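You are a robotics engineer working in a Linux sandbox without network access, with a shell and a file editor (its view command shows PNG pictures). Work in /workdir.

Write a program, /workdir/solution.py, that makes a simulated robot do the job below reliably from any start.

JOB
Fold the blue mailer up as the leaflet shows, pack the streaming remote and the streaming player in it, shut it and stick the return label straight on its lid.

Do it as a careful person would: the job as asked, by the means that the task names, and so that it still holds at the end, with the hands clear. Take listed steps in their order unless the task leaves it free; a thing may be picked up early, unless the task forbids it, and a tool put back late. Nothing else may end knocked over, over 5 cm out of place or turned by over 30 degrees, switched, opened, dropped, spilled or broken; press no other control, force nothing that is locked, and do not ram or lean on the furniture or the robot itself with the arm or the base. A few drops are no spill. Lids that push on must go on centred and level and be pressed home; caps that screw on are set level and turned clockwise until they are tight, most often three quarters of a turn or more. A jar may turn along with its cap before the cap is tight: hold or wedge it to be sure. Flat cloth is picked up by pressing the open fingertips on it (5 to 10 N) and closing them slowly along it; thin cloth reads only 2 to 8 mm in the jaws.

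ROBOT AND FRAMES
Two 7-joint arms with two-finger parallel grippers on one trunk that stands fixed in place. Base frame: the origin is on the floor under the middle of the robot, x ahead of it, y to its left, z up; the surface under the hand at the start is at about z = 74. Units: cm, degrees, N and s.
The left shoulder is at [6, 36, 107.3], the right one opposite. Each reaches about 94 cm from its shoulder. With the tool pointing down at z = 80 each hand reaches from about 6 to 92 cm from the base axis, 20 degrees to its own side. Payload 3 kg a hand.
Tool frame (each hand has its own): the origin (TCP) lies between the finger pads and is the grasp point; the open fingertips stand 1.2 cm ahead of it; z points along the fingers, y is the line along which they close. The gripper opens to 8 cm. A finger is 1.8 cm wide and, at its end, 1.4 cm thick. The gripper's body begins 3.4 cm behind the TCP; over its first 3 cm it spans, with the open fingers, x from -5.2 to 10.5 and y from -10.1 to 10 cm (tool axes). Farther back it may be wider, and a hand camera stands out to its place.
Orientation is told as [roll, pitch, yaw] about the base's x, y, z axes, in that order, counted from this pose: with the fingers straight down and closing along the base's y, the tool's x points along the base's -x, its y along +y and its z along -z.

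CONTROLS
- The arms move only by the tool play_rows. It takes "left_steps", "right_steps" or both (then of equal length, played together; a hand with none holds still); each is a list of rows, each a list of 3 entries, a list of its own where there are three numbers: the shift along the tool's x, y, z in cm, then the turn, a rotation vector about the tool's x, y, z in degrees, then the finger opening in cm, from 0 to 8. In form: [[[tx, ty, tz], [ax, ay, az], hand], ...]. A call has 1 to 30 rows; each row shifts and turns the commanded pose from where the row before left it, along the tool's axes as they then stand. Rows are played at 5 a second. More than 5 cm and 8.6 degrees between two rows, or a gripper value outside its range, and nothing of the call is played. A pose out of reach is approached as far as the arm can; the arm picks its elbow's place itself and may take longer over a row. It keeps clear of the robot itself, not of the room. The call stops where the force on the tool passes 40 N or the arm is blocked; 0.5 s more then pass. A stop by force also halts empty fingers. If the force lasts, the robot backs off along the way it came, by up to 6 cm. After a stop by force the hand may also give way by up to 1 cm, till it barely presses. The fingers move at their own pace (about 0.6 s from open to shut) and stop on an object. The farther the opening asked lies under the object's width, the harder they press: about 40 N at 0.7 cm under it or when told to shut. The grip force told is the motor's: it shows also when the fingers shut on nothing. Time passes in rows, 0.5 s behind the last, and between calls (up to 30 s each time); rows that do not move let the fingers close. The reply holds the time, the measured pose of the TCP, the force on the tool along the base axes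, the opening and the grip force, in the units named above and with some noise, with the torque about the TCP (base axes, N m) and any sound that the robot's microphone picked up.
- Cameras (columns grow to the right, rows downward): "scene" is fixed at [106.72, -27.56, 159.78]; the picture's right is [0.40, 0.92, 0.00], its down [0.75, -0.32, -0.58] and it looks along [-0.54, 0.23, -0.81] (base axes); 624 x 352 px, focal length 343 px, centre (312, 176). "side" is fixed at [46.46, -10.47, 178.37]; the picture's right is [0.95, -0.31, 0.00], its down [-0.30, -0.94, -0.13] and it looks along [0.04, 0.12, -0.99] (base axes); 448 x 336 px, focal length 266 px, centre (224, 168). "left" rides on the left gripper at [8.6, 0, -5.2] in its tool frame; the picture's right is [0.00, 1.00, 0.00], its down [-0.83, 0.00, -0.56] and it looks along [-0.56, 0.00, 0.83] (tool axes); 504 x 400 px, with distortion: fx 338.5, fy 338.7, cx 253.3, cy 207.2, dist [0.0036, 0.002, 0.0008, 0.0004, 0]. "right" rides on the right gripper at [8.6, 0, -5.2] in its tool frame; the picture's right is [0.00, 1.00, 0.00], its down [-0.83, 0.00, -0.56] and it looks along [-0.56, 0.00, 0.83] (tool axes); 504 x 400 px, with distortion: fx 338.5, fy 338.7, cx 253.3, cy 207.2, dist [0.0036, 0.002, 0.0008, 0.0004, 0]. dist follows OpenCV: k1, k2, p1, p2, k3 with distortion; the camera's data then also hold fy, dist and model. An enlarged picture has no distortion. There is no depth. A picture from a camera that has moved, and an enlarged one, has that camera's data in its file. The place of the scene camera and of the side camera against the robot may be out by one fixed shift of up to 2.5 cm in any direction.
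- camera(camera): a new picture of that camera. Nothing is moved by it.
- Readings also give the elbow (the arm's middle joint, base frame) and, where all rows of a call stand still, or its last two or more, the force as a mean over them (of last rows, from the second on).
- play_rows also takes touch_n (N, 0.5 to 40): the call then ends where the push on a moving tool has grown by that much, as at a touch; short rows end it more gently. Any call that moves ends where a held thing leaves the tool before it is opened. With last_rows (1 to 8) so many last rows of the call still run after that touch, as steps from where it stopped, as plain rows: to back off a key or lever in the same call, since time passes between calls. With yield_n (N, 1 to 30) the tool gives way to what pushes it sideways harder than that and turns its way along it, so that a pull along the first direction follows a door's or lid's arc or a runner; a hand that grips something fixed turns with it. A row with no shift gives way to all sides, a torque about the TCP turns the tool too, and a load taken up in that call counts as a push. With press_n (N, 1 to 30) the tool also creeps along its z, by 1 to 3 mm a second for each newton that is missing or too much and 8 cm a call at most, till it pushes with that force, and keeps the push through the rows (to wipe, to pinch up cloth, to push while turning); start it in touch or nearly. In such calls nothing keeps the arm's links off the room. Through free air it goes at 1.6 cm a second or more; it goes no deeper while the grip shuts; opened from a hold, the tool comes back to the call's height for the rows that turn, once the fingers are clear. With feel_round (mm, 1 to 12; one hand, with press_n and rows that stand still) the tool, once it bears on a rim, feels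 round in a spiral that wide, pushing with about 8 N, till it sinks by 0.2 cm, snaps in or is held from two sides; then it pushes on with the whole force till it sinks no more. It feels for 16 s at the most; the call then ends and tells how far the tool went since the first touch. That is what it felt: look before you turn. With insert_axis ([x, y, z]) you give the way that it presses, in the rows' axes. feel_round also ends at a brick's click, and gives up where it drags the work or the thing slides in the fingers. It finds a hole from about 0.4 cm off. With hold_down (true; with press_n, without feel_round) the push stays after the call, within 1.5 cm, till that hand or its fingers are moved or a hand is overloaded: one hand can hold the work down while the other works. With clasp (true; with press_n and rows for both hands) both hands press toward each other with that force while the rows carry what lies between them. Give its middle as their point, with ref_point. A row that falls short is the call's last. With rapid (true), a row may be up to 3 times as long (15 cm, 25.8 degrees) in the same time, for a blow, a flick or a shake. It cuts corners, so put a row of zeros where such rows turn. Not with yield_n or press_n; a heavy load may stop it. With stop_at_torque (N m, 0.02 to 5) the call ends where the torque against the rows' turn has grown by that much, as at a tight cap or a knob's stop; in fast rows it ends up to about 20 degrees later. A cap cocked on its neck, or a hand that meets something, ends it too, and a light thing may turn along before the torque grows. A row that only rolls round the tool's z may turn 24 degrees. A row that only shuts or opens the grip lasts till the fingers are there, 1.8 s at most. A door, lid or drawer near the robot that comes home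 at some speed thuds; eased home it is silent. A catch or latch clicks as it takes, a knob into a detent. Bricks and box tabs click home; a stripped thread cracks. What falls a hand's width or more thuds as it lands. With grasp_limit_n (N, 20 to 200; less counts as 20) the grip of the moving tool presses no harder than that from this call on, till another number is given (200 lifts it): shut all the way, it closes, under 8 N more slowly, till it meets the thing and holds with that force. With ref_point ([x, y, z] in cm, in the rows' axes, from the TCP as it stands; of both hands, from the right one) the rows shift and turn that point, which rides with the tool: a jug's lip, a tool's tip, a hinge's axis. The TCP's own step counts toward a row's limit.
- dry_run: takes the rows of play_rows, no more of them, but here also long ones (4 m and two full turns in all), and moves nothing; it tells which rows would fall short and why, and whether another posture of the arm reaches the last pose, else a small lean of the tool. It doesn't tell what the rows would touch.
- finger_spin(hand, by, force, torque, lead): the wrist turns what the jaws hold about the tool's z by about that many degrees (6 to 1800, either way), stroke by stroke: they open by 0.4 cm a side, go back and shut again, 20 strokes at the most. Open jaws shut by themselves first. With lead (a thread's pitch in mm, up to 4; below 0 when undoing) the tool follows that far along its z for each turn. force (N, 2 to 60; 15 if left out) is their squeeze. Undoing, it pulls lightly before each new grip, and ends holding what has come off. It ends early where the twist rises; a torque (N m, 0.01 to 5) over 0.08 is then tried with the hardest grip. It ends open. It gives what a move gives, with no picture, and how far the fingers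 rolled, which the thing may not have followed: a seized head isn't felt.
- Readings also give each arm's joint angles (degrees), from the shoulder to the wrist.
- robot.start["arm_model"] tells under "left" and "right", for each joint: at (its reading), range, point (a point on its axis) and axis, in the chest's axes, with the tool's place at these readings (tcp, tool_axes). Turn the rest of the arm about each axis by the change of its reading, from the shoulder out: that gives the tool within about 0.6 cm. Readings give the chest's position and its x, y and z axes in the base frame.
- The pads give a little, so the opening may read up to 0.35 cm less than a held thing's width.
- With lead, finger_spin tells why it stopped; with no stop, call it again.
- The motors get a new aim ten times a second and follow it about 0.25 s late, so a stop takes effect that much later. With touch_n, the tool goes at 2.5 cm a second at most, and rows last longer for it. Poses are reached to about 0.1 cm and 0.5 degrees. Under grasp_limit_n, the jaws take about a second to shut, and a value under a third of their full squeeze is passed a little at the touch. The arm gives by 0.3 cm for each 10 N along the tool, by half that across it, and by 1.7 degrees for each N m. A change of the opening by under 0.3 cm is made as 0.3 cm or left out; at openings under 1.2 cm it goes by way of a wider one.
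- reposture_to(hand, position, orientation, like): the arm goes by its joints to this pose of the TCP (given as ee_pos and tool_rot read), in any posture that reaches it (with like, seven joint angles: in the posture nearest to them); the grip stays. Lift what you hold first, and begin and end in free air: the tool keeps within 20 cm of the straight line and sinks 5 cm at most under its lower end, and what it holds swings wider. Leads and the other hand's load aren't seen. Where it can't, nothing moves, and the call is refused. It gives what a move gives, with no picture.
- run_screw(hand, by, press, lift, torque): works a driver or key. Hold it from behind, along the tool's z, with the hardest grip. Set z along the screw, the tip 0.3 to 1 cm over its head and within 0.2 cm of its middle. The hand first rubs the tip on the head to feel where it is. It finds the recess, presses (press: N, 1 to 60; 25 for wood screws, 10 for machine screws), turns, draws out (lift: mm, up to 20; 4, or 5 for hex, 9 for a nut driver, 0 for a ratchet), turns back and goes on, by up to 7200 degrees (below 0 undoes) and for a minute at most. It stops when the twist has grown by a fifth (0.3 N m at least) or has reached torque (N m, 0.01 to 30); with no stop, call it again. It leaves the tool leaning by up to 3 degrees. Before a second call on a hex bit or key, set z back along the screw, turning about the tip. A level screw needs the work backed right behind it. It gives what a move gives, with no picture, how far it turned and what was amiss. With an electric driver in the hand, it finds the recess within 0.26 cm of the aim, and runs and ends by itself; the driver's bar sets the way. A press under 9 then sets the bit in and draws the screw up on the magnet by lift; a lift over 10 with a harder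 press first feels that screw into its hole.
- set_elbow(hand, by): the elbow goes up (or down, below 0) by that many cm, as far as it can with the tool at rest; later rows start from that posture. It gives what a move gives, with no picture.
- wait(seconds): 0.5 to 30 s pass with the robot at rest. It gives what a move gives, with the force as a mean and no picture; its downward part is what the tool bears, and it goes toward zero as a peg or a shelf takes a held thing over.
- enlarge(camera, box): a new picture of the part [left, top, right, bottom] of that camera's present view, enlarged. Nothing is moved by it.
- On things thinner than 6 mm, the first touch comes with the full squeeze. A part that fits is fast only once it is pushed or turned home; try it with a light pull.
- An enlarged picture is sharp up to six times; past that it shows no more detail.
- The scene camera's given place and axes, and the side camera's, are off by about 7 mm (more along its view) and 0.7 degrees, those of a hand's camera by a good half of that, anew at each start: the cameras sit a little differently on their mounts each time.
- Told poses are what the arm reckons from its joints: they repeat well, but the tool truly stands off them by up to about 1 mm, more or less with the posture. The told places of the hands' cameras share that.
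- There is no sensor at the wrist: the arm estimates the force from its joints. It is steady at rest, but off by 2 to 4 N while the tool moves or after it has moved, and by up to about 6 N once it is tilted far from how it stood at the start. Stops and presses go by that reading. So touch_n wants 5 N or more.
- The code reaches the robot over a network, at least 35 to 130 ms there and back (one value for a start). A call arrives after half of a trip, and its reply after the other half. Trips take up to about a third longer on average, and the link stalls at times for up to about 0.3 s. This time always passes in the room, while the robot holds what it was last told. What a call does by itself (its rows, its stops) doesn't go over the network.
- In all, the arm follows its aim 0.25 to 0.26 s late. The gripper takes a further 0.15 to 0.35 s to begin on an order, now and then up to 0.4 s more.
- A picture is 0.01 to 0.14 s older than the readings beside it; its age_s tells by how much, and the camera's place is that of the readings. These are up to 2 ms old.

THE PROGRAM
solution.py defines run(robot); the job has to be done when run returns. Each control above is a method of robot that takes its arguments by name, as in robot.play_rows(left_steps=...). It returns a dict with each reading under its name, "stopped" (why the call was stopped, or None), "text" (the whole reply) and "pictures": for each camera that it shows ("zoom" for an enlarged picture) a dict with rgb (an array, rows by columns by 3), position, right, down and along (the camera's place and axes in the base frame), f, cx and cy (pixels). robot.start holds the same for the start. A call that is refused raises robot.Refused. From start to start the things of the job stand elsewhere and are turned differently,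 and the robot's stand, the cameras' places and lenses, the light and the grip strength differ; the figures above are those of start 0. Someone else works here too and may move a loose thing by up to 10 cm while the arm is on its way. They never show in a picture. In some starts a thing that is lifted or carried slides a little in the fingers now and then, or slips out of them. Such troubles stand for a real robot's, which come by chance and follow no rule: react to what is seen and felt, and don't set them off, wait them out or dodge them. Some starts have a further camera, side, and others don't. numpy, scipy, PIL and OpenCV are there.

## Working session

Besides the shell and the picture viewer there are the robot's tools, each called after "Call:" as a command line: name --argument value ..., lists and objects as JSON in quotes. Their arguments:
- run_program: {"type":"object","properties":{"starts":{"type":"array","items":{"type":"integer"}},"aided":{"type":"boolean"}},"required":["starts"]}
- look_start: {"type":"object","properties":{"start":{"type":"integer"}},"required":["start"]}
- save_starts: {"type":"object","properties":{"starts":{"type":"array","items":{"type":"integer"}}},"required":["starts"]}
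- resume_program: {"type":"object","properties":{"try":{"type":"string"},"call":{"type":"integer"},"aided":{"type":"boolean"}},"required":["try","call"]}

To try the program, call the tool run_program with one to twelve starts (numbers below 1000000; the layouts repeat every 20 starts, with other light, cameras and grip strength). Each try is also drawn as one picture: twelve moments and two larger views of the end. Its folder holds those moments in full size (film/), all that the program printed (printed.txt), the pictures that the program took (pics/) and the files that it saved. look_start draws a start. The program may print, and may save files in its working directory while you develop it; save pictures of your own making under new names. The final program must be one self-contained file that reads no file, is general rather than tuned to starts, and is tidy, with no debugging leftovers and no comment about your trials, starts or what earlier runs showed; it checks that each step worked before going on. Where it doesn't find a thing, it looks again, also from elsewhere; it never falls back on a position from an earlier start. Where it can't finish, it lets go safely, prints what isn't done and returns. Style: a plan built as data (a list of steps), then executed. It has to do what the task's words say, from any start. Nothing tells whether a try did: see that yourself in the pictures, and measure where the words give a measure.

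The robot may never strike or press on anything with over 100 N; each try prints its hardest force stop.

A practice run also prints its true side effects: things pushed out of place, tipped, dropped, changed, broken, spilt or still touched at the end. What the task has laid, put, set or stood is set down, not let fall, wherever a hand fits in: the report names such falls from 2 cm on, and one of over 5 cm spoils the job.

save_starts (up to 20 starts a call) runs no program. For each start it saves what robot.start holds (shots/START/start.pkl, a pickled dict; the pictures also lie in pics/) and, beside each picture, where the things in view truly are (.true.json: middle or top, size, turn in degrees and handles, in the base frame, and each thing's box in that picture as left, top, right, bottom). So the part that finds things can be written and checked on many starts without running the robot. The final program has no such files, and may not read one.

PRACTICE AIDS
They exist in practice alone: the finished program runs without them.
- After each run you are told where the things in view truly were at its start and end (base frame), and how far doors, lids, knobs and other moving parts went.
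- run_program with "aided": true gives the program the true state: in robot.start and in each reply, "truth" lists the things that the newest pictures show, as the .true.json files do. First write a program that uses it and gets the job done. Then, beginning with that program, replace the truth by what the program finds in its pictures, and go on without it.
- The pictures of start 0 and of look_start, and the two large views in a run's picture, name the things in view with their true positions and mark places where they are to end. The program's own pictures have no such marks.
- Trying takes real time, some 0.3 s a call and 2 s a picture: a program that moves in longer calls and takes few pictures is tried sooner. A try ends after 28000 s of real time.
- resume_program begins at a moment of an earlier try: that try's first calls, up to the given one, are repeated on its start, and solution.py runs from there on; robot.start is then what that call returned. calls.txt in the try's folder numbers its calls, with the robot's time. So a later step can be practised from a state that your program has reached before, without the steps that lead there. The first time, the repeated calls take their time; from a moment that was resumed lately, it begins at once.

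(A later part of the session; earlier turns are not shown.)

```bash
cd /workdir && sed -n 1,290p src/d_steps.py
```

```text
# ---------------------------------------------------------------- handling the mailer
# Places on the mailer are told in its own frame: u toward the lid, v to the left, z up from the table.

FINGER = 0.9        # half a finger's width
PAD = 1.8           # length of a finger's pad
RIM = 6.06          # height of the lid's hinge
LEFT_LIMIT = 37     # the hands fold to the right of this y; the things to pack wait beyond it
HIGH, UPRIGHT = (6.0, 3.8, 29), (3.1, 3.8, 0)                # holds on the front wall: along, height, lean
CORNER = vec(-2.6, 6.6, 6.35), ori(-50, 30, 140), 6.0        # a fingertip each on the front and the side wall
SIDE_TOP = vec(-3.4, 8.9, 6.6), rot(Y, -15) @ ori(-90, 30, 90), 0.0
ASIDE = vec(-3.9, 8.7, 6.85), ori(-90, 45, 90), 0.0          # on the side wall, clear of the closing lid


def through(*knots, pitch):
    """Rows of numbers that run through the knots, in steps of at most `pitch` in each column."""
    rows = [np.array(knots[0], float)]
    for a, b in zip(knots, knots[1:]):
        n = int(np.max(np.abs(np.subtract(b, a)) / pitch)) + 1
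        rows += list(np.linspace(a, b, n + 1)[1:])
    return rows


def way(*frames, pitch):
    """Frames that lead through the given ones."""
    return [Frame(r[:3], r[3]) for r in through(*[(*f.o, f.yaw) for f in frames], pitch=(pitch, pitch, pitch, 3.5 * pitch))[1:]]


def turned(pose, pivot, R):
    return pivot + R @ (pose[0] - pivot), R @ pose[1], pose[2]


class Flap:
    """A flap seen from its hinge: x runs along the hinge, y out along the flat flap."""

    def __init__(self, frame, length, flip=False):
        self.frame, self.length, self.flip = frame, length, flip

    def touch(self, out, z, lean, up=0.0):
        """The pose with the inward edge of the shut fingertips (or a point `up` their side) at (out, z)."""
        R = rot(X, -lean) @ ori(-90)
        return self.frame.pose(vec(0, out, z) - R @ vec(-FINGER, 0, -up), R @ rot(Z, 180 * self.flip), 0.0)

    def edge(self, angle, lean, up, off=0.0):
        """The pose with the flap's edge, at `angle`, lying `up` the side of the fingers."""
        c, s = cs(angle)
        return self.touch(self.length * c + off, 0.15 + self.length * s, lean, up)

    def arc(self, *knots, pitch=2.5):
        """Poses that push the flap's outer face; each knot is (angle, radius, lean)."""
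        rows = [(*cs(angle), radius, lean) for angle, radius, lean in through(*knots, pitch=(pitch, 1, 5))]
        return [self.touch(r * c + 0.15 * s, 0.15 + r * s - 0.15 * c, lean) for c, s, r, lean in rows]


class Bench:
    """What is known of the table and the mailer, and the ways to look at them."""

    def __init__(self, robot):
        self.robot, self.arms = robot, Arms(robot)
        self.mount = {h: np.zeros(6) for h in HANDS}
        self.shape = dict.fromkeys(PANELS, 0.0)     # the angles that the creases should have by now
        self.state = None                           # the mailer as last seen: x, y, yaw and the creases' angles
        self.place = {}                             # where the other things were last seen
        self.edge = self.end = None                 # x of the table's near edge, y of its left end
        self.clear = TABLE + 22                     # a height at which the hands pass over everything

    @property
    def box(self):
        return Frame((self.state['x'], self.state['y'], TABLE), self.state['yaw'])

    @box.setter
    def box(self, frame):
        self.state = {**self.state, 'x': frame.o[0], 'y': frame.o[1], 'yaw': frame.yaw}

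    def view(self, h):
        return View(h, self.robot.camera(camera=h)['pictures'][h], self.arms.reply, self.mount)

    def view_from(self, h, target, R=ori(0, 15, 0), distance=46):
        self.arms.travel(h, at(target, R, 8.0, LENS + distance * LENS_AXIS), TABLE + 28)
        return self.view(h)

    def park(self, *hands):
        for h in hands or HANDS:
            self.arms.park(h, self.clear + 2)

    def look(self, changed=()):
        """Find the mailer again with the parked hands' cameras; `changed` gives the angles expected of creases just worked."""
        changed = dict(changed)
        fit = Fit(mailer_faces, [self.view(h) for h in HANDS if self.arms.parked(h)], *BLUE)
        score, found = fit.scorer(self.state), []
        guesses = sorted(({**self.state, **self.shape, **changed}, {**self.state, **changed}), key=score, reverse=True)
        for guess, room, bend in ((guesses[0], 1.5, 6), (guesses[1], 1.5, 6), (guesses[0], 8, 30), (self.state, 8, 30)):
            spread = {'x': room, 'y': room, 'yaw': 3 * room, **{name: 40 if name in changed else bend for name in PANELS}}
            found.append(fit.refine(fit.search(guess, spread), spread)[0])
            misfit = fit.misfit(max(found, key=score))
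            if misfit < 8:
                break
        if misfit > 25:
            raise Trouble('the mailer is not to be made out')
        self.state = max(found, key=score)

    def find(self, h, slab, near, within):
        """Look for a thing around `near`, if need be from several places."""
        for off in ((0, 0, 0), (-9, 6 * SIDE[h], 0), (2, -9 * SIDE[h], 0)):
            self.place[slab] = find_slab([self.view_from(h, near + off)], slab, near, within)
            if self.place[slab]:
                return self.place[slab]
        raise Trouble(slab.name + ' is not to be seen')

    def survey(self):
        """Find the blank, learn from it how the cameras sit on their mounts, and find the table's edge and the feeder."""
        self.park()
        views = [self.view(h) for h in HANDS]
        state = find_blank(views)
        middle = Frame((state['x'], state['y'], TABLE), state['yaw']).point((6, 0, 0)) if state else vec(55, 0, TABLE)
        for h, s in SIDE.items():
            target = vec(min(middle[0], 56), s * max(s * middle[1], -8), TABLE)
            views += [self.view_from(h, target), self.view_from(h, target, ori(-45 * s, 20, -45 * s), 44)]
            self.park(h)
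        state = find_blank(views)
        if state is None:
            raise Trouble('the mailer is not to be seen')
        fit = Fit(mailer_faces, views, *BLUE)
        self.state, _ = fit.refine(state, {'x': 5, 'y': 5, 'yaw': 10}, HANDS, (3, 2, 1.5, 1, 0.6, 0.4, 0.3, 0.3))
        if fit.misfit(self.state) > 25:
            raise Trouble('the pictures of the mailer do not agree')
        self.edge = find_edge(views[2:], middle - 24 * X, X)
        corner = vec(self.edge + 14, 59, TABLE)
        self.end = find_edge([self.view_from('left', corner - 10 * Y)], corner, -Y)
        self.find('right', LABEL, vec(self.edge + 20, -38, TABLE + FEEDER.height), 24)

    def lane(self, right, left):
        """The range of y in which the mailer leaves that much room to the feeder and to the left."""
        low = max(self.place[LABEL].sub((2.9, 0, 0), 0).point(FEEDER.corners())[:, 1].max() + right, -8)
        return low, max(LEFT_LIMIT - left, low + 1)


class Holds(Bench):
    """Ways to hold the mailer and to move it."""

    def on_side(self, s, tip, R, opening):
        """A pose given for the mailer's left side, mirrored if s is -1."""
        mirror = np.diag([1.0, s, 1.0])
        return self.box.pose(mirror @ tip, mirror @ R @ mirror, opening)

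    def hold_down(self, h, pose, force):
        """Come down to the pose and keep pressing there."""
        self.arms.travel(h, shifted(pose, 1.5 * Z), self.clear)
        self.arms.move(h, pose, step=0.15, rest=1)
        self.arms.move(h, pose, rest=10, press_n=force, hold_down=True, insert_axis=(-Z @ pose[1]).tolist())

    def hold_flap(self, force):
        self.hold_down('left', self.on_side(1, vec(0, 17.5, 0.7), ori(-90, 20, 90), 7.0), force)

    def hold_rim(self, s, hold, force):
        self.hold_down(HAND[s], self.on_side(s, *hold), force)

    def let_up(self, h, by=4.0):
        self.arms.resync(h)
        self.arms.settle(h, shifted(self.arms.pose[h], by * Z), step=1.0)

    def pinch(self, h, pose, depth):
        """Come astride a wall along the fingers, which are open as the pose has it, and shut them on it."""
        arms = self.arms
        arms.travel(h, shifted(pose, -depth * pose[1][:, 2]), self.clear)
        arms.settle(h, pose, step=1.0)
        arms.move(h, [pose[:2] + (g,) for g in [*np.arange(pose[2] - 1, 1.5, -1), 1.2]])
        arms.grip(h, 0.0)
        if not 0.1 < arms.width(h) < 0.6:
            raise Trouble('the card is not between the fingers')

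    def unpinch(self, h, opening=5.0, by=5.0):
        arms = self.arms
        arms.move(h, [arms.pose[h][:2] + (g,) for g in np.linspace(arms.width(h), opening, 6)[1:]], rest=2)
        arms.settle(h, shifted(arms.pose[h], -by * arms.pose[h][1][:, 2]), step=1.2)

    def pinch_front(self, s, grasp):
        """Take the front wall by its faces, near its end s."""
        (along, height, lean), angle = grasp, self.state['front']
        self.held = float(np.clip(angle, 73, 90))
        fold = rot(Y, self.held - 90)
        pose = self.on_side(s, vec(FRONT, along, 0.15) + height * fold @ Z, fold @ ori(-90, lean, 90), 0.0)
        self.pinch(HAND[s], shifted(pose, height * (cs(min(angle, 90))[1] - cs(self.held)[1]) * Z, 5.0), 8.3 - height)
        self.arms.move(HAND[s], [shifted(pose, 0.4 * Z)] * 3 + [pose], step=0.2, rest=1)

    def lean_front(self, h, angle):
        pose, hinge = self.arms.pose[h], self.box.point((FRONT, 0, 0.15))
        self.arms.move(h, [turned(pose, hinge, rot(self.box.M[:, 1], a)) for a, in through((0,), (angle - self.held,), pitch=4)], rest=1)
        self.held = angle

    def astride_tuck(self, s, chain, opening=0.0):
        """The hand on the tuck flap's edge, with the creases of back wall, lid and tuck flap at the angles of the chain."""
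        along, height, lean = self.grasp
        u, z = vec(BACK, 0.15) + vec(5.91, 10.47, height) @ np.transpose(cs(np.cumsum(chain)))
        return self.on_side(s, vec(u, along, z), rot(Y, 90 - sum(chain)) @ ori(-90, lean, 90), opening)

    def pinch_tuck(self, s, grasp):
        self.chain, self.grasp = (self.state['back'], self.state['lid'], self.state['tuck']), grasp
        self.pinch(HAND[s], self.astride_tuck(s, self.chain, 8.0), 7 - grasp[1])

    def bend_lid(self, s, chain, n=12):
        """The poses in which the hand on the tuck flap brings the three creases to these angles."""
        rows, self.chain = np.linspace(self.chain, chain, n + 1)[1:], chain
        return [self.astride_tuck(s, r) for r in rows]

    def drag(self, goal):
        """Draw the flat blank over the table with a fingertip of each hand."""
        arms, start = self.arms, self.box
        cramped = np.linalg.norm(goal.point((0, 17.5, 0))[:2] - (6, 36)) < 37.5
        spots = {'left': (16.5, 6.5) if cramped else (0, 17.5), 'right': (0, -8.3)}

        def poses(box, z):
            return {h: box.pose(vec(*spots[h], z), ori(-90 * SIDE[h]), 0.0) for h in HANDS}

        for h in HANDS:
            arms.travel(h, poses(start, 1.5)[h], self.clear)
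        arms.both(poses(start, 0.0), step=0.2, rest=2)
        shift = goal.o - start.o
        clear = Frame(start.o + (0.4 * min(shift[0], 0), max(shift[1], 0), 0), start.yaw)
        beyond = Frame(goal.o + shift * (0.06 + 0.5 / max(np.linalg.norm(shift), 0.7)), goal.yaw)      # the fingertips slip a little
        arms.both({h: [poses(f, 0.0)[h] for f in way(start, clear, beyond, pitch=0.45)] for h in HANDS}, rest=1)
        arms.both(poses(beyond, 3.0), step=0.5)
        self.box = goal

    def slide(self, goal):
        """Draw the mailer over the table by its front wall."""
        arms, h, start = self.arms, 'left', self.box
        self.pinch_front(1, UPRIGHT)
        tip, R, _ = arms.pose[h]
        arms.move(h, [f.pose(start.local(tip), start.M.T @ R, 0.0) for f in way(start, goal, pitch=0.7)], rest=1)
        self.box = goal
        self.unpinch(h)

    def bring(self, room):
        """Have the mailer stand square where the next step has room."""
        low, high = self.lane(room.right, room.left)
        x, slack = (self.edge + 6.8, 0.6) if room.at_edge else (min(55, self.edge + 27), 2.0)
        goal = Frame((x, np.clip(0, low + 0.5, high - 0.5), TABLE), 0)
        for _ in range(4):
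            if abs(self.state['x'] - x) < slack and low - 0.5 < self.state['y'] < high + 0.5 and abs(self.state['yaw']) < 4:
                return
            (self.drag if self.state['back'] < 30 else self.slide)(goal)
            self.park()
            self.look()
        raise Trouble('the mailer does not come to its place')


class Folding(Holds):

    def raise_front(self):
        """One finger holds the floor while the other, beyond the table's edge, rolls the wall up."""
        arms, h, inner = self.arms, 'left', 2.0

        def pose(lean, opening, z=-0.8, back=0.0):
            heel = 1.4 * (lean > 0)
            place = (FRONT + inner + heel - back, -6, z)
            return self.box.pose(*at(place, ori(-90, lean, 0), opening, (0, opening / 2 + heel, 0)))

        def bearing(angle):
            """The pose with the upper corner of the outer pad on the wall, 5 cm from its crease."""
            leans = np.arange(-17, 30.1, 0.5)
            (c, s), (cos, sin), heel = cs(leans), cs(angle), 1.4 * (leans > 0)
            u, z = inner + heel + PAD * s, PAD * c
            span = (u * sin + z * cos + 0.15) / np.maximum(c * sin - s * cos, 1e-3)
            k = np.argmin(np.abs((z + span * s) * sin - (u - span * c) * cos - 5.0))
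            return pose(leans[k], float(np.clip(span[k] - heel[k], 1.4, 8)))

        arms.travel(h, pose(-17, 8, 6, 1.6), self.clear)
        arms.move(h, [pose(-17, 8, 0.9, 1.6), pose(-17, 8, 0.7)], step=0.8)
        arms.move(h, pose(-17, 8), step=0.2, rest=1)
        arms.move(h, pose(-17, 7.2), rest=3)
        for angles in (range(4, 61, 3), range(61, 92, 3), range(94, 119, 3)):
            arms.move(h, [bearing(a) for a in angles], rest=2)
        arms.move(h, [pose(*r) for r in through((30, 1.6, -0.8), (28, 5, -0.2), (18, 8, 0.5), pitch=(2, 0.5, 1))], rest=2)
        arms.settle(h, pose(18, 8, 7), step=1.0)

    def draw_floor(self, x):
        """Draw the blank to this x with the left hand, which is pressing on its floor, and turn its lid toward the right arm."""
        for _ in range(3):
            start, (tip, R, opening) = self.box, self.arms.pose['left']
            goal = Frame((x, start.o[1], TABLE), -9)
            self.arms.move('left', [f.pose(start.local(tip), start.M.T @ R, opening) for f in way(start, goal, pitch=0.4)], rest=1)
            self.box = goal
            self.look()
            if abs(self.state['x'] - x) < 0.4:
                return

    def bend_back(self):
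        """Tip the blank over the table's edge so that the lid rises, get under it and bend it up."""
```

```bash
cd /workdir && sed -n 290,546p src/d_steps.py
```

```text
        """Tip the blank over the table's edge so that the lid rises, get under it and bend it up."""
        arms, h = self.arms, 'left'
        press = self.box.pose(vec(0, -3, -0.05), ori(-90), 6.0)
        arms.travel(h, shifted(press, 1.5 * Z), self.clear)
        arms.move(h, press, step=0.2, rest=1)
        self.draw_floor(self.edge + 1)
        tipped = [turned(arms.pose[h], vec(self.edge + 0.5, 0, TABLE), rot(Y, -a)) for a in range(13)]
        arms.move(h, tipped, rest=1)
        lid = Flap(self.box.sub((BACK, -4, 0), -90), 21.66, flip=True)
        arms.travel('right', lid.edge(7, 18, 1.5, 1.5), self.clear)
        arms.move('right', [lid.edge(7, 18, 1.5), lid.edge(14, 20, 2.2)], step=0.5)
        arms.both({h: tipped[::-1], 'right': arms.pose['right']}, rest=1, again=2)
        lift = [lid.edge(a, 20 + (a - 14) * 0.25, 2.2, -0.3) for a in range(14, 53, 2)]
        arms.both({h: tipped[0], 'right': lift + lift[::-2] + [lid.edge(12, 18, 2.2, 1.5)]}, again=2)
        self.park('right')
        self.look({'back': 13, 'lid': 6})
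        arms.move(h, shifted(arms.pose[h], -1.25 * self.box.M[:, 0], 3.5), step=0.3, rest=2)
        self.draw_floor(max(self.edge + 2, 39.5))
        self.check_lid_edge()
        self.let_up(h, 7)

    def check_lid_edge(self):
        if self.state['back'] + 0.7 * self.state['lid'] < 8:
            raise Trouble("there is no room for a finger under the lid's edge")

    def raise_back(self):
        """Get under the lid's edge again and fold the back wall far over."""
        arms, h = self.arms, 'right'
        self.hold_flap(20)
        self.look({'back': 8, 'lid': 5})
        self.check_lid_edge()
        lid = Flap(self.box.sub((BACK, -3, 0), -90), 21.66, flip=True)
        arms.travel(h, lid.edge(7, 16, 1.5, 1.5), self.clear)
        arms.move(h, lid.edge(7, 16, 1.5), step=0.5)
        arms.move(h, [lid.edge(a, 16 + (a - 8) * 0.22, 2.2, -0.3) for a in np.arange(10, 63, 2.5)])
        knots = (64, 19.3, 28), (100, 18.6, 30), (112, 13, 30), (130, 13, 15), (149, 13, 15)
        arms.move(h, lid.arc(*knots), rest=2)
        arms.move(h, lid.arc(*knots[:1:-1], (95, 19, 30), (66, 19.5, 28), (62, 25, 15), pitch=4))
        self.let_up('left')

    def crease_front(self):
        """Fold the front wall flat in, so that it springs back to upright."""
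        self.hold_flap(20)
        push = Flap(self.box.sub((FRONT, -4, 0), 90), 5.8).arc((35, 5, 0), (168, 5, 0), pitch=3)
        self.arms.travel('right', push[0], self.clear)
        self.arms.play({'right': push}, rest=2, touch_n=30, again=4)
        reached = np.argmin([np.linalg.norm(pose[0] - self.arms.measured('right')[0]) for pose in push])
        self.arms.move('right', push[max(reached - 2, 9):8:-2], again=1)
        self.let_up('left')

    def fold_ears(self, s):
        self.pinch_front(-s, HIGH)
        self.lean_front(HAND[-s], 86)
        self.fold_back_ear(s)
        self.fold_front_ear(s)
        self.park(HAND[s])
        self.unpinch(HAND[-s])

    def fold_back_ear(self, s):
        """Turn the ear in with the rear pad, passing under the lid's wing."""
        arms, h, wall = self.arms, HAND[s], rot(Y, 90 - self.state['back'])

        def pose(angle, radius, yaw, lean, opening, z, tilt):
            c, n = cs(angle)
            edge = -FINGER * np.clip((angle - 90) / 30, 0, 1)
            place = vec(BACK, 9, 0.15) + wall @ vec(0.15 * c - radius * n, radius * c + 0.15 * n, z)
            return self.on_side(s, *at(place, rot(X, -tilt) @ ori(yaw - 90, lean, yaw + 90), opening, (edge, opening / 2, 0)))

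        knots = ((-22, 4.4, 0, 25, 8, 1.4, 0), (0, 3.9, 0, 25, 8, 1.2, 0), (25, 4, 32, 20, 8, 1.2, 0), (50, 4, 60, 9, 6.5, 1.3, 0),
                 (75, 4, 78, 7, 3.5, 1.8, 10), (100, 4, 85, 7, 2, 2.3, 22), (122, 3.9, 88, 7, 1.8, 2.5, 26), (170, 3.9, 90, 7, 1.8, 2.5, 26))
        back = knots[-1], knots[-2], (85, 4, 85, 7, 3, 3, 20), (80, 4, 85, 7, 3, 7.5, 15)
        start, out = pose(*knots[0]), s * self.box.M[:, 1]
        arms.travel(h, shifted(start, 3.5 * out + 5 * Z), self.clear)
        arms.move(h, [shifted(start, 2 * out), start], step=1.0)
        arms.move(h, [pose(*r) for r in through(*knots, pitch=(5, 1, 6, 5, 1, 1, 4))], rest=1)
        arms.move(h, [pose(*r) for r in through(*back, pitch=(8, 1, 6, 5, 1, 1, 4))])

    def fold_front_ear(self, s):
        """Turn the ear in with the shut fingers."""
        arms, h, wall = self.arms, HAND[s], rot(Y, self.held - 90)

        def pose(angle, z):
            c, n = cs(angle)
            off = 0.15 + 1.4 * abs(c) + FINGER * abs(n)
            place = vec(FRONT, 9, 0.15) + wall @ vec(3.5 * n - off * c, 3.5 * c + off * n, z)
            return self.on_side(s, place, ori(-90, 12, 90), 0.0)

        arms.travel(h, pose(-75, 8), self.clear)
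        arms.move(h, pose(-75, 2.2), step=1.0)
        arms.move(h, [pose(*r) for r in through((-75, 2.2), (145, 2.2), pitch=(5, 1))], rest=1)
        arms.move(h, [pose(*r) for r in through((145, 2.2), (70, 2.2), (50, 4), (50, 8), pitch=(8, 1))])

    def raise_side(self, s):
        """Roll the mailer so that the side flap leaves the table, get a pad under it and stand it up."""
        arms, h, holder = self.arms, HAND[s], HAND[-s]

        def pose(angle, radius, lean, opening):
            c, n = cs(angle)
            place = vec(-0.3, SIDE_FOLD + radius * c + 0.15 * n, 0.15 + radius * n - 0.15 * c)
            return self.on_side(s, *at(place, ori(0, lean, 90), opening, (0, opening / 2, -PAD)))

        self.pinch_front(-s, HIGH)
        self.lean_front(holder, 80)
        rolled = [turned(arms.pose[holder], self.box.point((0, -SIDE_FOLD * s, 0)), rot(self.box.M[:, 0], s * a)) for a in range(8)]
        arms.move(holder, rolled, rest=1)
        start, out = pose(15, 11.6, 38, 8), 2.5 * s * self.box.M[:, 1]
        knots = (19, 11.3, 38, 8), (45, 10.3, 32, 6), (70, 10, 20, 3.5), (96, 10, 10, 2.5)
        arms.travel(h, shifted(start, out + 3 * Z), self.clear)
        arms.move(h, [shifted(start, out - 0.4 * Z), shifted(start, -0.4 * Z), pose(*knots[0])], step=0.5)
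        arms.move(holder, rolled[::-1], rest=1)
        arms.move(h, [pose(*r) for r in through(*knots, pitch=(3, 1, 5, 1))], rest=1)
        arms.move(h, [pose(*r) for r in through(knots[3], knots[2], (40, 11, 25, 7), (40, 17, 25, 7), pitch=(5, 1.5, 5, 1))])
        self.park(h)
        self.lean_front(holder, 90)
        self.unpinch(holder)

    def roll_inner(self, s, meanwhile=lambda n: {}):
        """Stand the side flap up again and roll its inner wall over the ears."""
        arms, h = self.arms, HAND[s]

        def pose(outer, inner, radius, lean):
            (a, b), (c, n), (cos, sin) = cs(outer), cs(outer + inner), cs(lean)
            half = cs(outer + inner / 2)
            top = vec(SIDE_FOLD + 5.91 * a + 0.66 * half[0], 0.15 + 5.91 * b + 0.66 * half[1])
            v, z = top + radius * vec(c, n) + (0.15 + 1.4 * max(0, n * cos + c * sin)) * vec(n, -c)
            opening = 5.2 if inner < 85 else min(5.2, (SIDE_FOLD + 0.15 - v) / cos)
            return self.on_side(s, *at((-1.6, v, z), rot(Y, -8) @ ori(0, lean, 90), opening, (0, -opening / 2, 0)))

        def sweep(*knots):
            return [pose(*r) for r in through(*knots, pitch=(3, 4, 1, 3))]

        arms.travel(h, shifted(pose(28, 0, 5.5, 28), self.box.M @ vec(0, 2 * s, 5)), self.clear)
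        arms.move(h, sweep((28, 0, 5.5, 28), (60, 0, 4.2, 28), (90, 10, 3.8, 28)), rest=2)
        arms.move(h, sweep((90, 10, 3.8, 28), (90, 70, 3.6, 28)), rest=2)
        over = sweep((90, 70, 3.6, 28), (90, 100, 3.6, 25))
        arms.both({h: over, **meanwhile(len(over))}, step=0.6, rest=2)
        arms.move(h, sweep((90, 100, 3.6, 25), (90, 135, 3.6, 15)), rest=2)

    def latch(self, s):
        """Squeeze the double wall and rock the hand, which walks the tabs over the floor into their slots."""
        arms, h = self.arms, HAND[s]

        def pose(z, gap, lean, opening=None):
            tip, R, _ = at((-1.6, SIDE_FOLD + 0.15, z), rot(Y, -8) @ ori(0, lean, 90), gap, (0, gap / 2, 0))
            return self.on_side(s, tip, R, gap if opening is None else opening)

        arms.move(h, [pose(3.4, 4, 6)] + [pose(1.9, gap, 0) for gap in (4, 3.4, 2.8, 2.2)], step=0.4)
        for lean in (0, 6, 12, 16, 8) + (0, 6, 13, 6) * 8:
            width = min(arms.width(h), 2.4)
            arms.move(h, pose(1.9, max(width - 0.35, 0.95), lean, max(width - 0.8, 0)), turn=2, rest=2)
            if lean == 0 and arms.width(h) < 1.03:
                return
        raise Trouble('the tabs have not clicked home')

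    def lock_right(self):
        """The left hand holds the back wall upright by the tuck flap, while the right one locks its side."""
        self.pinch_tuck(1, (5.4, 3.0, 25))
        self.roll_inner(-1, lambda n: {'left': self.bend_lid(1, (93, 16, 7), n)})
        self.arms.move('left', self.bend_lid(1, (90, -2, 3)), rest=1)
        self.latch(-1)
        self.arms.move('left', self.bend_lid(1, (90, -26, 10)), rest=1)
        self.unpinch('left')
        self.park('left')
        self.unpinch('right', 3.5, 6)

    def lock_left(self):
        self.hold_rim(-1, SIDE_TOP, 15)
        self.roll_inner(1)
        self.latch(1)
        self.let_up('right')
        self.park('right')
        self.unpinch('left', 3.5, 6)

    def fold_wing(self, s):
        """Turn the lid's wing in with the shut fingers, pushing near the lid's hinge."""
        arms, h, lid = self.arms, HAND[s], rot(Y, -self.state['lid'])

        def pose(angle, radius, yaw, off=0.0):
            (c, n), R = cs(angle), rot(Z, yaw) @ ori(-90, 55, 90)
            normal = vec(c, n, 0)
            off += 0.15 + np.abs(normal @ R[:, :2]) @ (FINGER, 1.4)
            return self.on_side(s, vec(BACK, 8.2, RIM) + lid @ (vec(-n, c, 0) * radius + off * normal + 4.5 * Z), lid @ R, 0.0)

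        self.hold_rim(-s, CORNER, 25)
        arms.travel(h, pose(0, 7.5, 0, 1.0), self.clear)
        arms.move(h, pose(0, 3.4, 0, 1.0), step=1.0)
        knots = (0, 3.4, 0), (60, 3.9, 10), (100, 3.9, 15), (140, 3.7, 25), (185, 3.5, 30)
        arms.move(h, [pose(*r) for r in through(*knots, pitch=(4, 1, 5))], rest=1)
        arms.move(h, [pose(*r) for r in through((185, 3.5, 30, 0), (100, 3.9, 15, 0), (70, 3.9, 10, 0.5), (70, 3.9, 10, 4), pitch=(8, 1, 5, 1))])
        self.park(h)
        self.let_up(HAND[-s])

    def crease_tuck(self):
        """Fold the tuck flap in while the same grip bends the lid back, out of the way."""
        self.hold_rim(1, ASIDE, 18)
        self.pinch_tuck(-1, (3.0, 1.0, 0))
        for chain in ((88, -15, 30), (88, -40, 60), (88, -70, 90), (88, -100, 117), (88, -60, 62)):
            self.arms.move('right', self.bend_lid(-1, chain), rest=1)
        self.unpinch('right')
        self.park('right')
        self.let_up('left')

    def on_lid(self, lid, below, tuck=None):
        """A point on the lid's outer face, `below` its front crease, or as far down the tuck flap."""
        def along(angle, length, off):
            c, n = cs(angle)
            return vec(off * c - length * n, 0, length * c + off * n)

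        return vec(BACK, 0, RIM) + along(lid, 10.47, 0) + (along(lid, -below, 0.15) if tuck is None else along(lid + tuck, below, 0.15))

    def bring_lid_over(self):
        """Push the lid down from behind with the side of the fingers, which sets its crease."""
        arms, h = self.arms, 'left'

        def pose(lid):
            place, up = (self.on_lid(lid, 1.6), 0) if lid > 0 else (self.on_lid(lid, 0), 1.6)
            return self.box.pose(*at(place + 2 * Y, ori(0, np.interp(lid, (-35, 0), (10, 0)), 0), 4.0, (FINGER, 0, -up)))

        self.hold_rim(-1, ASIDE, 15)
        start = shifted(pose(self.state['lid']), 2 * self.box.M[:, 0])
        arms.travel(h, shifted(start, 7 * Z), self.clear)
        arms.move(h, start, step=1.0)
        arms.move(h, [pose(a) for a, in through((self.state['lid'],), (0,), (38,), pitch=3)], rest=1)
        arms.move(h, [pose(a) for a in range(34, -24, -4)])
        self.park(h)
        self.let_up('right')

    def tuck_in(self):
        """Turn the tuck flap in between the fingers, lead it behind the front wall and press the lid home."""
        arms, h = self.arms, 'left'

        def pose(lid, below, pitch, opening):
            return self.box.pose(*at(self.on_lid(lid, below) + Y, rot(Y, -pitch) @ ori(-90), opening, (0, opening / 2, 0)))

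        def astride(lid, below, tuck):
            u, _, z = self.on_lid(lid, below) - self.on_lid(lid, 3.8, tuck)
            return pose(lid, below, np.degrees(np.arctan2(z, u)), np.hypot(u, z))

        def sweep(shape, *knots):
            return [shape(*r) for r in through(*knots, pitch=(2, 0.3, 3, 0.5)[:len(knots[0])])]

        self.hold_rim(-1, ASIDE, 15)
        arms.travel(h, shifted(pose(-20, 1.5, -18, 8), 7 * Z), self.clear)
        knots = (-20, 1.5, -18, 8), (-5, 2.3, -18, 8), (38, 2.3, -20, 8), (38, 2.6, -28, 7.4), (38, 4.4, -32, 7.6)
        arms.move(h, sweep(pose, *knots), step=0.8, rest=1)
        arms.move(h, sweep(astride, (38, 4.4, 50), (38, 4.8, 70), (38, 6, 95), (38, 6, 121)), rest=1)
        arms.resync('right')
        arms.move('right', shifted(arms.pose['right'], self.box.M @ vec(-1, -8, 4)), step=1.5)
        self.park('right')
        arms.move(h, sweep(astride, (38, 6, 121), (60, 6, 123), (70, 6, 123)), rest=1)
        arms.move(h, sweep(pose, (70, 6, 19, 5.3), (70, 6, 10, 7), (73, 6, -8, 8)), rest=1)
        self.let_up(h, 6)

    def press_lid(self):
        self.arms.travel('left', self.box.pose(vec(-3.5, 0, 11), ori(), 6.0), self.clear)
        self.arms.move('left', self.box.pose(vec(-3.5, 0, RIM - 0.15), ori(), 6.0), step=0.3, rest=2)
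        self.let_up('left', 6)
```

```bash
cd /workdir && cat src/e_pack.py src/f_plan.py src/z_dev.py; cat mk; cat w.py; cat lo; cat lg
```

```text
class Job(Folding):
    """Adds the things to pack and the label."""

    def hover(self, slab, R=None):
        """Go over a thing with the left hand, turned to take it or as R has it, until a close look finds it there."""
        for _ in range(4):
            place = self.place.get(slab) or self.find('left', slab, vec(self.edge + 22, 32, TABLE), 32)
            turn = ori(wrap(place.yaw, -90, 180)) if R is None else R
            self.arms.travel('left', (place.o + 15 * Z, turn, 8.0), self.clear)
            seen = self.place[slab] = find_slab([self.view('left')], slab, place.o, 14)
            if seen and np.linalg.norm(seen.o - place.o) < 2:
                return seen
        raise Trouble(slab.name + ' does not stay where it was seen')

    def pick(self, slab):
        """Take a thing across its width and lift it a little."""
        arms, h, place = self.arms, 'left', self.hover(slab)
        pose = place.o + 0.6 * Z, ori(wrap(place.yaw, -90, 180)), min(slab.width + 2.6, 8)
        arms.travel(h, shifted(pose, 2.5 * Z), TABLE)
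        arms.settle(h, pose, step=0.4, touch_n=12)
        arms.move(h, [pose[:2] + (slab.width + g,) for g in (2, 1.4, 0.8, 0.4)])
        arms.grip(h, slab.width - 1.2)
        self.carry(slab, shifted(arms.pose[h], 1.9 * Z), step=0.5)

    def carry(self, slab, path, **options):
        self.arms.move('left', path, rest=1, **options)
        if abs(self.arms.width('left') - slab.width + 0.15) > 0.45:
            self.place[slab] = None
            raise Trouble(slab.name + ' is not in the fingers')

    def release(self, slab):
        self.arms.move('left', [self.arms.pose['left'][:2] + (slab.width + g,) for g in (0, 0.6)], rest=3)

    def check_aside(self, slab, goal):
        self.let_up('left')
        self.place[slab] = Frame(goal, 90)
        if np.linalg.norm(self.hover(slab).o - goal) > 3:
            raise Trouble(slab.name + ' is not out of the way')

    def set_remote_aside(self):
        goal = vec(max(self.edge + 7, 37.5), min(LEFT_LIMIT + 16, self.end - 7.5), TABLE)
        self.pick(REMOTE)
        self.carry(REMOTE, (goal + 2.5 * Z, ori(-90), REMOTE.width - 1.2), step=1.2, turn=5)
        self.arms.move('left', shifted(self.arms.pose['left'], -1.9 * Z), step=0.3, rest=1)
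        self.release(REMOTE)
        self.check_aside(REMOTE, goal)

    def draw_player_aside(self):
        """A fingertip on its top draws the player near and then to the left, which needs less room than a grip."""
        arms, h, goal = self.arms, 'left', vec(self.edge + 18.5, LEFT_LIMIT + 7, TABLE)
        start = self.hover(PLAYER, ori(55)).o
        near = vec(goal[0], np.clip(start[1], LEFT_LIMIT - 7, goal[1]), TABLE)
        poses = [(p + (PLAYER.height - 0.25) * Z, ori(55), 0.0) for p in (start, near, goal)]
        arms.travel(h, shifted(poses[0], 1.5 * Z), TABLE)
        arms.move(h, poses[0], step=0.2, rest=1)
        arms.move(h, poses[1:], step=0.5, rest=1)
        self.check_aside(PLAYER, goal)

    def pack(self, slab, level):
        """Lay a thing in the box, with its underside at `level`."""
        arms, h = self.arms, 'left'

        def pose(u, z, opening=slab.width - 1.2):
            return self.box.pose(vec(u, 0.5, z), ori(-90), opening)

        self.pick(slab)
        beside = vec(max(arms.pose[h][0][0], 43), self.state['y'] + 21, TABLE + 2.5), *pose(0, 0)[1:]
        self.carry(slab, beside, step=1.5, turn=5)
        self.carry(slab, [shifted(beside, 6.2 * Z), pose(-2.5, 8.7)], step=1.5)
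        self.carry(slab, [pose(0, 8.2), pose(0, level + 1.6)], step=0.6)
        arms.move(h, pose(0, level + 0.5), step=0.2, rest=1)
        self.release(slab)
        arms.settle(h, [pose(0, 7.5, slab.width + 0.6), pose(-2.5, 9, slab.width + 0.6)], step=0.8)
        self.place[slab] = find_slab([self.view_from(h, self.box.o, ori(0, 28, 0), 30)], slab, self.box.o + level * Z, 3)
        if not self.place[slab]:
            raise Trouble(slab.name + ' is not in the box')

    def take_label(self):
        """Lift the label's free end with one pad, pinch it and peel it off the feeder. Returns which way the wrist is flipped."""
        arms, h = self.arms, 'right'
        label = self.find(h, LABEL, self.place[LABEL].o, 14)
        s = 1 if label.yaw > np.degrees(np.arctan2(label.o[1] + 36, label.o[0] - 24)) else -1

        def pose(x, z, opening):
            return label.pose(*at((x, 0, z), ori(-90 * s, 45, 180), opening, (0, -s * opening / 2, 0)))

        arms.swing(h, pose(-5.5, 6, 4), (0, 15, 0, 145, 140 * s, 30, -55 * s))
        arms.move(h, [pose(-5.5, -1.7, 4), pose(-2.7, -1.7, 4)], step=0.8, rest=1)
        arms.move(h, [pose(-2.7, -0.4, 2.6), pose(-2.6, 0.85, 1.2)], step=0.3, rest=2)
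        arms.grip(h, 0.0)
        arms.move(h, pose(-0.7, 5, 0), step=0.3, rest=1)
        arms.move(h, pose(-1.5, 9, 0), step=0.6, rest=1)
        return s

    def lay_label(self):
        """Set the label's far end on the lid and roll the rest down behind it."""
        arms, h, s = self.arms, 'right', self.take_label()

        def pose(u, z, opening=0.0):
            return self.box.pose(*at((u, -2, RIM + z), ori(-90 * s, 45, 180), opening, (0, -s * opening / 2, 0)))

        arms.swing(h, pose(-0.7, 11), (20, 10, 10, 140, -110, 35, 60 if s < 0 else -120))
        arms.move(h, pose(-0.7, 5.2), step=0.5, rest=1)
        arms.move(h, [pose(-1.7, 3.6), pose(-2.4, 2.2), pose(-2.6, 1.6)], step=0.2, rest=1)
        arms.move(h, [pose(-2.6, 1.6, g) for g in (0.6, 1.2, 1.8)], rest=3)
        arms.move(h, pose(-6.5, 1.6, 1.8), step=0.2, rest=1)
        self.let_up(h, 7)

    def press_label(self):
        """Dab the label down, from the end that was laid first to the other."""
        arms, h = self.arms, 'left'
        label = self.find(h, LABEL, self.box.o + (RIM + 0.1) * Z, 6)
        dabs = [label.pose(vec(u, 0, 1.0), ori(), opening) for u in np.linspace(3.2, -3.2, 5) for opening in (0.0, 2.9)]
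        arms.travel(h, dabs[0], self.clear)
        for pose in dabs:
            arms.move(h, [pose] * 3 + [shifted(pose, -1.3 * Z)] * 3 + [pose], step=0.35)
        self.let_up(h)


# ---------------------------------------------------------------- the plan

# How far a step needs the table free on either side of the mailer's middle, and whether the front wall has to overhang the table.
Room = namedtuple('Room', 'right left at_edge', defaults=(False,))
# `expect` gives, for each crease that the step works, its usual angle and the least and the most that will do.
Step = namedtuple('Step', 'what act args room expect', defaults=((), None, {}))


def ears(s):
    return {('back ear', s): (85, 50, 130), ('front ear', s): (76, 50, 130)}


def locked(s):
    square = 90, 78, 102
    return {('outer', s): square, ('top', s): (84, 0, 180), ('inner', s): (96, 0, 180), 'front': square, 'back': square,
            ('front ear', s): (90, 0, 180), ('back ear', s): (90, 0, 180)}


LEFT_ROOM, RIGHT_ROOM = Room(24, 35.5), Room(37.5, 22)
PLAN = [
    Step('find the mailer, the table edge and the label', Job.survey),
    Step('set the remote aside', Job.set_remote_aside),
    Step('draw the player aside', Job.draw_player_aside),
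    Step('raise the front wall', Job.raise_front, (), Room(24, 40, True), {'front': (56, 47, 110)}),
    Step('bend the back wall', Job.bend_back),
    Step('raise the back wall', Job.raise_back, (), None, {'back': (73, 55, 100), 'lid': (8, -20, 40)}),
    Step('crease the front wall', Job.crease_front, (), LEFT_ROOM,
         {'front': (90, 72, 115), ('front ear', 1): (-20, -70, 30), ('front ear', -1): (-20, -70, 30)}),
    Step('fold the left ears in', Job.fold_ears, (1,), LEFT_ROOM, {**ears(1), 'back': (64, 50, 100)}),
    Step('fold the right ears in', Job.fold_ears, (-1,), RIGHT_ROOM, ears(-1)),
    Step('raise the right side wall', Job.raise_side, (-1,), RIGHT_ROOM, {('outer', -1): (35, 20, 100)}),
    Step('raise the left side wall', Job.raise_side, (1,), LEFT_ROOM, {('outer', 1): (35, 20, 100)}),
    Step('roll the right inner wall in and lock it', Job.lock_right, (), RIGHT_ROOM, {**locked(-1), 'lid': (-2, -40, 40)}),
    Step('roll the left inner wall in and lock it', Job.lock_left, (), LEFT_ROOM, locked(1)),
    Step('fold the left wing in', Job.fold_wing, (1,), LEFT_ROOM, {('wing', 1): (92, 70, 130)}),
    Step('fold the right wing in', Job.fold_wing, (-1,), Room(31.5, 22), {('wing', -1): (92, 70, 130)}),
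    Step('fold the tuck flap in', Job.crease_tuck, (), None, {'tuck': (59, 35, 110), 'lid': (-54, -90, -25)}),
    Step('pack the remote', Job.pack, (REMOTE, 0.3)),
    Step('pack the player', Job.pack, (PLAYER, 0.3 + REMOTE.height)),
    Step('bring the lid over', Job.bring_lid_over, (), None, {'lid': (7, -15, 50)}),
    Step('tuck the lid in', Job.tuck_in, (), None, {'lid': (88, 70, 100), 'tuck': (90, 0, 180)}),
    Step('press the lid home', Job.press_lid, (), None, {'lid': (90, 86, 100)}),
    Step('lay the label on the lid', Job.lay_label),
    Step('press the label on', Job.press_label),
]


def let_go(job):
    """Open the fingers, draw them back and park both hands."""
    arms = job.arms
    for h in HANDS:
        if not arms.parked(h):
            arms.resync(h)
            tip, R, _ = arms.pose[h]
            opening = min(arms.width(h) + 2.5, 8)
            arms.play({h: [(tip, R, opening)] * 4 + [(tip - 5 * R[:, 2], R, opening)]}, step=1.0, again=2)
    job.park()


def attempt(job, step):
    """Do one step, and see that the creases it worked have come to rest as they should."""
    usual = {name: angles[0] for name, angles in step.expect.items()}
    if job.state:
        job.clear = max(height(job.state), height({**job.state, **usual}), TABLE + 9) + 4
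    if step.room:
        job.bring(step.room)
    step.act(job, *step.args)
    job.park()
    job.look(usual)
    for name, (_, least, most) in step.expect.items():
        if not least <= job.state[name] <= most:
            raise Trouble(f'the crease {name} stands at {job.state[name]:.0f} degrees')
    job.shape.update(usual)


def execute(job, plan):
    for k, step in enumerate(plan):
        for again in (False, True, True, True):
            try:
                if again and job.state:
                    job.look({name: job.state[name] for name in step.expect})
                attempt(job, step)
                break
            except (Trouble, job.robot.Refused) as trouble:
                print(f'{step.what}: {trouble}')
                let_go(job)
        else:
            print('Not done:', '; '.join(s.what for s in plan[k:]))
            return
    print('The mailer is folded, packed, shut and labelled.')


def run(robot):
    execute(Job(robot), PLAN)


# ---------------------------------------------------------------- development only
import builtins, pickle, sys, time, base64, traceback
np.set_printoptions(precision=2,suppress=True,linewidth=170)
_f=open('log.txt','w')
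_g=open('loud.txt','w')
def loud(*a): builtins.print(*a,file=_g,flush=True)
def log(*a): builtins.print(*a,file=_f,flush=True); loud(*a)
def print(*a): log('PRINT',*a); builtins.print(*a)
SH={'front wall':'front','back wall':'back','lid':'lid','tuck flap':'tuck'}
for _n,_s in SIDE.items(): SH.update({_n+' '+a:(b,_s) for a,b in (('inner wall','inner'),('wall top','top'),('outer wall','outer'),('front ear','front ear'),('back ear','back ear'),('lid wing','wing'))})
def short(k): return k[0].upper() if k in('front','back') else k if isinstance(k,str) else 'LR'[k[1]<0]+''.join(w[0] for w in k[0].split()).upper()
PIV={'back wall':(5.39,0),'front wall':(-5.41,0),'left outer wall':(0,9.33),'right outer wall':(0,-9.33)}
def true_state(tr):
    A={t['name']:t for t in (tr['things'] if isinstance(tr,dict) else tr)}; s={SH[n[12:]]:t['now'] for n,t in A.items() if 'now' in t and n.startswith('blue')}
    m=A.get('blue mailer')
    if m: s.update(x=m['centre'][0],y=m['centre'][1],yaw=m['yaw']+90,tilt=m['tilt'])
    a=[(0,0)]*bool(m)+[p for n,p in PIV.items() if 'blue mailer '+n in A]; b=([m['centre'][:2]] if m else [])+[A['blue mailer '+n]['pivot'][:2] for n in PIV if 'blue mailer '+n in A]
    if len(a)>2:
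        a=np.array(a,float);b=np.array(b); a0=a-a.mean(0);b0=b-b.mean(0)
        th=np.degrees(np.arctan2((a0[:,0]*b0[:,1]-a0[:,1]*b0[:,0]).sum(),(a0*b0).sum())); s['x'],s['y']=b.mean(0)-rot(Z,th)[:2,:2]@a.mean(0); s['yaw']=th
    return s,A
def fmt(s,ref={}):
    return ('(%.2f %.2f %.1f) '%(s['x'],s['y'],s['yaw']) if 'x' in s else '')+('tilt%d '%s['tilt'] if s.get('tilt') else '')+' '.join('%s=%.0f'%(short(k),s[k]) for k in PANELS if k in s and abs(s[k]-ref.get(k,0))>3.5)
class Count:
    def __init__(s,r): s.r=r; s.n=0; s.start=r.start; s.Refused=r.Refused; s.loud=0; s.T={}; s.shots=[]; s.calls={}
    def __getattr__(s,k):
        f=getattr(s.r,k)
        def g(**kw):
            out=f(**kw); s.n+=1
            if k=='camera':
                s.shots.append((s.n,kw['camera'],{a:b for a,b in out['pictures'][kw['camera']].items() if a!='rgb'},{a:b for a,b in s.job.arms.reply.items() if a not in('pictures','truth')},out.get('truth')))
                if 'truth' in out: t,A=true_state(out['truth']); s.T.update(t); s.A=A
                return out
            s.calls[s.n]=(k,kw,{a:b for a,b in out.items() if a!='pictures'})
            fr=sys._getframe(1); w=[]
            while fr and len(w)<2:
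                if fr.f_code.co_name not in('play','both','move','settle','grip','travel','rise','swing'): w.append(fr.f_code.co_name+':%d'%fr.f_lineno)
                fr=fr.f_back
            if out['stopped']: log(f'  STOP@{s.n}',w[0],out['stopped'][:110])
            for l in out['text'].split('\n'):
                if not l.startswith(('t:','left','right','chest','stop')) and (k=='play_rows' or 'sound' in l): log(f'  >>@{s.n}',w[0],l[:150])
            H=[h for h in HANDS if h+'_steps' in kw or kw.get('hand')==h]
            F=max(np.linalg.norm(out[h+'_contact_force']) for h in H)
            if s.job.state and min(reading(out,h)[0][2] for h in H)<104:
                B=s.job.box; (log if F>36 else loud)(f'   [{w[0]} @{s.n}]',*[f"{h[0]}:{B.local(reading(out,h)[0]).round(1)} F{(np.array(out[h+'_contact_force'])@B.M).round().astype(int)} g{out[h+'_gripper_width']:.2f}" for h in H],
                    '|',fmt(true_state(out['truth'])[0],s.job.shape) if 'truth' in out else '')
            return out
        return g
class Dev(Job):
    def look(s,changed=()):
        s.robot.T={}; before=dict(s.state)
        try: Job.look(s,changed)
        finally:
            T=s.robot.T; e=s.state; s.robot.calls['look',s.robot.n]=(before,dict(s.shape),dict(changed),dict(T),sum(s.arms.parked(h) for h in HANDS),dict(e))
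            log(f'  look@{s.robot.n} m{"/".join("%.0f"%m for m in MIS)}',fmt(e,{**s.shape,**dict.fromkeys(dict(changed),999)}),*(['| err (%.2f %.2f %.1f)'%(e['x']-T['x'],e['y']-T['y'],e['yaw']-T['yaw'])] if 'x' in T else []),
                *['%s%+.0f'%(short(k),e[k]-T[k]) for k in PANELS if k in T and abs(e[k]-T[k])>3.5],'tilt%d'%T['tilt'] if T.get('tilt') else ''); MIS.clear()
MIS=[]; _mis=Fit.misfit
def misfit(s,st): MIS.append(_mis(s,st)); return MIS[-1]
Fit.misfit=misfit
_fs=find_slab
def find_slab(views,slab,near,within):
    p=_fs(views,slab,near,within); A=getattr(ROBOT,'A',{}); t=[t for n,t in A.items() if n.endswith(slab.name[4:])]
    log(f'  find@{ROBOT.n}',slab.name,p and (p.o.round(2).tolist(),round(p.yaw,1)),*(['true',t[0]['centre'],wrap(t[0]['yaw']+90,0,180),'tilt',t[0]['tilt']] if t else []))
    return p
_attempt=attempt; SNAP={}
def attempt(job,step):
    k=PLAN.index(step); R=job.robot; R.loud=k in LOUD
    SNAP.setdefault(k,dict(n=R.n,job={a:getattr(job,a) for a in('mount','shape','state','edge','end','clear')},place={s.name:p and (p.o,p.yaw) for s,p in job.place.items()},
        reply={a:b for a,b in job.arms.reply.items() if a not in('pictures','truth')},pose=job.arms.pose))
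    SNAP[k]=pickle.loads(pickle.dumps(SNAP[k])); pickle.dump(SNAP,open('snap.pkl','wb'))
    log(f'== {k} {step.what} @{R.n} t{job.arms.reply["t"]:.0f} real{time.time()-T0:.0f}')
    _attempt(job,step)
    if k==0: log('  edge %.2f end %.1f'%(job.edge,job.end),*[m.round(1) for m in job.mount.values()])
def run(robot):
    global ROBOT,T0
    T0=time.time(); first=0; ROBOT=R=Count(robot)
    if RESUME:
        first,S=pickle.loads(base64.b64decode(RESUME)); R.start=S['reply']; R.n=S['n']
    job=R.job=Dev(R)
    if RESUME:
        job.__dict__.update(S['job']); job.arms.pose=S['pose']; job.place={s:S['place'][s.name] and Frame(*S['place'][s.name]) for s in(REMOTE,PLAYER,LABEL) if s.name in S['place']}
    try: EXP(job) if 'EXP' in globals() else execute(job,PLAN[first:LAST+1])
    except Exception: log(traceback.format_exc()); raise
    finally: pickle.dump(R.calls,open('calls.pkl','wb')); pickle.dump(R.shots,open('shots.pkl','wb')); log(f'END @{R.n} real{time.time()-T0:.0f}')
#!/usr/bin/env python3
"mk [final] [last=N] [loud=a,b] [from=RUNDIR:STEP]"
import sys,glob,pickle,base64,py_compile
o=dict(a.split('=') for a in sys.argv[1:] if '=' in a)
s=''.join(open(f).read() for f in sorted(glob.glob('/workdir/src/[a-f]_*.py')))
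if 'final' not in sys.argv:
    res=None
    if 'from' in o:
        r,k=o['from'].split(':'); d,=glob.glob(f'/workdir/runs/{r}*'); S=pickle.load(open(d+'/snap.pkl','rb'))[int(k)]; S['job'].setdefault('end',60); res=base64.b64encode(pickle.dumps((int(k),S))).decode(); print('resume',d.split('/')[-1],'call',S['n'])
    s+=open('/workdir/src/z_dev.py').read()+(open(o['exp']).read() if 'exp' in o else '')+f"RESUME={res!r}\nLAST={o.get('last',99)}\nLOUD=[{o.get('loud','')}]\n"
open('/workdir/solution.py','w').write(s); py_compile.compile('/workdir/solution.py',doraise=True)
"offline: views of a run"
import pickle,sys,time,glob,numpy as np,cv2
G={}; exec(''.join(open(f).read() for f in sorted(glob.glob('/workdir/src/[a-f]_*.py'))),G)
_z=open('/workdir/src/z_dev.py').read(); exec(_z[_z.index("SH={"):_z.index("class Count")],G); globals().update(G)
np.set_printoptions(precision=2,suppress=True,linewidth=170)
class Run:
    def __init__(s,r):
        s.d,=glob.glob(f'/workdir/runs/{r}*'); s.shots=pickle.load(open(s.d+'/shots.pkl','rb')); s.snap=pickle.load(open(s.d+'/snap.pkl','rb'))
        s.mount=s.snap[max(s.snap)]['job']['mount']; s.ns=[a[0] for a in s.shots]
        s.files=sorted(glob.glob(s.d+'/pics/*.png'),key=lambda f:int(f.split('/')[-1].split('_')[0]))[-len(s.ns):]
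    def view(s,n):
        n,c,p,reply,tr=s.shots[s.ns.index(n)]; f=[s.files[s.ns.index(n)]]; assert c in f[0]
        v=View(c,{**p,'rgb':cv2.imread(f[0])[...,::-1]},reply,s.mount); v.truth=tr; v.n=n; v.reply=reply; return v
    def before(s,n,k=2): return [s.view(m) for m in s.ns if m<=n][-k:] if k>9 else [s.view(m) for m in [m for m in s.ns if m<=n][-k:]]
def draw(v,faces=(),col=(255,255,0),k=1,mask=None,crop=None):
    im=np.clip(v.rgb*(205,175,130)*(.6+.4*v.free[...,None]),0,255).astype('u1')
    if mask is not None: im[mask]=(255,0,0)
    im=cv2.resize(im,None,fx=k,fy=k,interpolation=cv2.INTER_CUBIC)
    for f in faces: cv2.polylines(im,[np.rint(((v.project(f)+.5)*k-.5)*16).astype('i4')],True,col,1,cv2.LINE_AA,4)
    if crop:
        c=(v.project(np.vstack(faces)).mean(0)*k).astype(int); im=im[max(0,c[1]-crop[1]):c[1]+crop[1],max(0,c[0]-crop[0]):c[0]+crop[0]]
    return im
def sheet(ims,cols,f='/workdir/v/a.png'):
    H=max(i.shape[0] for i in ims);W=max(i.shape[1] for i in ims); S=np.zeros((H*-(-len(ims)//cols),W*cols,3),'u1')
    for k,i in enumerate(ims): S[k//cols*H:k//cols*H+i.shape[0],k%cols*W:k%cols*W+i.shape[1]]=i
    cv2.imwrite(f,S[...,::-1])
def wrong(v,s): return (cover(v.free.shape,Fit.outlines(v,mailer_faces(s,v.place)))!=is_blue(v.rgb))&(v.free>0)

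def relook(R,n,state,shape,changed,k=2):
    "the program's look on saved pictures"
    J=Bench.__new__(Bench); vs={v.name:v for v in R.before(n,k)}; J.state,J.shape=state,shape; J.view=lambda h:vs[h]
    J.arms=type('A',(),{'parked':lambda s,h:h in vs})(); t=time.time()
    try: J.look(changed); m=Fit(mailer_faces,list(vs.values()),*BLUE).misfit(J.state)
    except Trouble: m=-1
    return J.state,m,time.time()-t
#!/bin/bash
# lo RUN_start STEP [width]
awk -v k="$2" '/^== /{on=($2==k)} on' /workdir/runs/$1*/loud.txt | cut -c1-${3:-220}
#!/bin/bash
# lg [firststep] [width]
n=$(ls -d /workdir/runs/* | tail -1 | xargs basename | cut -d_ -f1)
for d in /workdir/runs/${n}_*; do echo $d; awk -v k="${1:-0}" '/^== /{on=($2>=k)} on||/^PRINT|STOP|^END/' $d/log.txt | grep -v 'Not done' | cut -c1-${2:-200}; done
```

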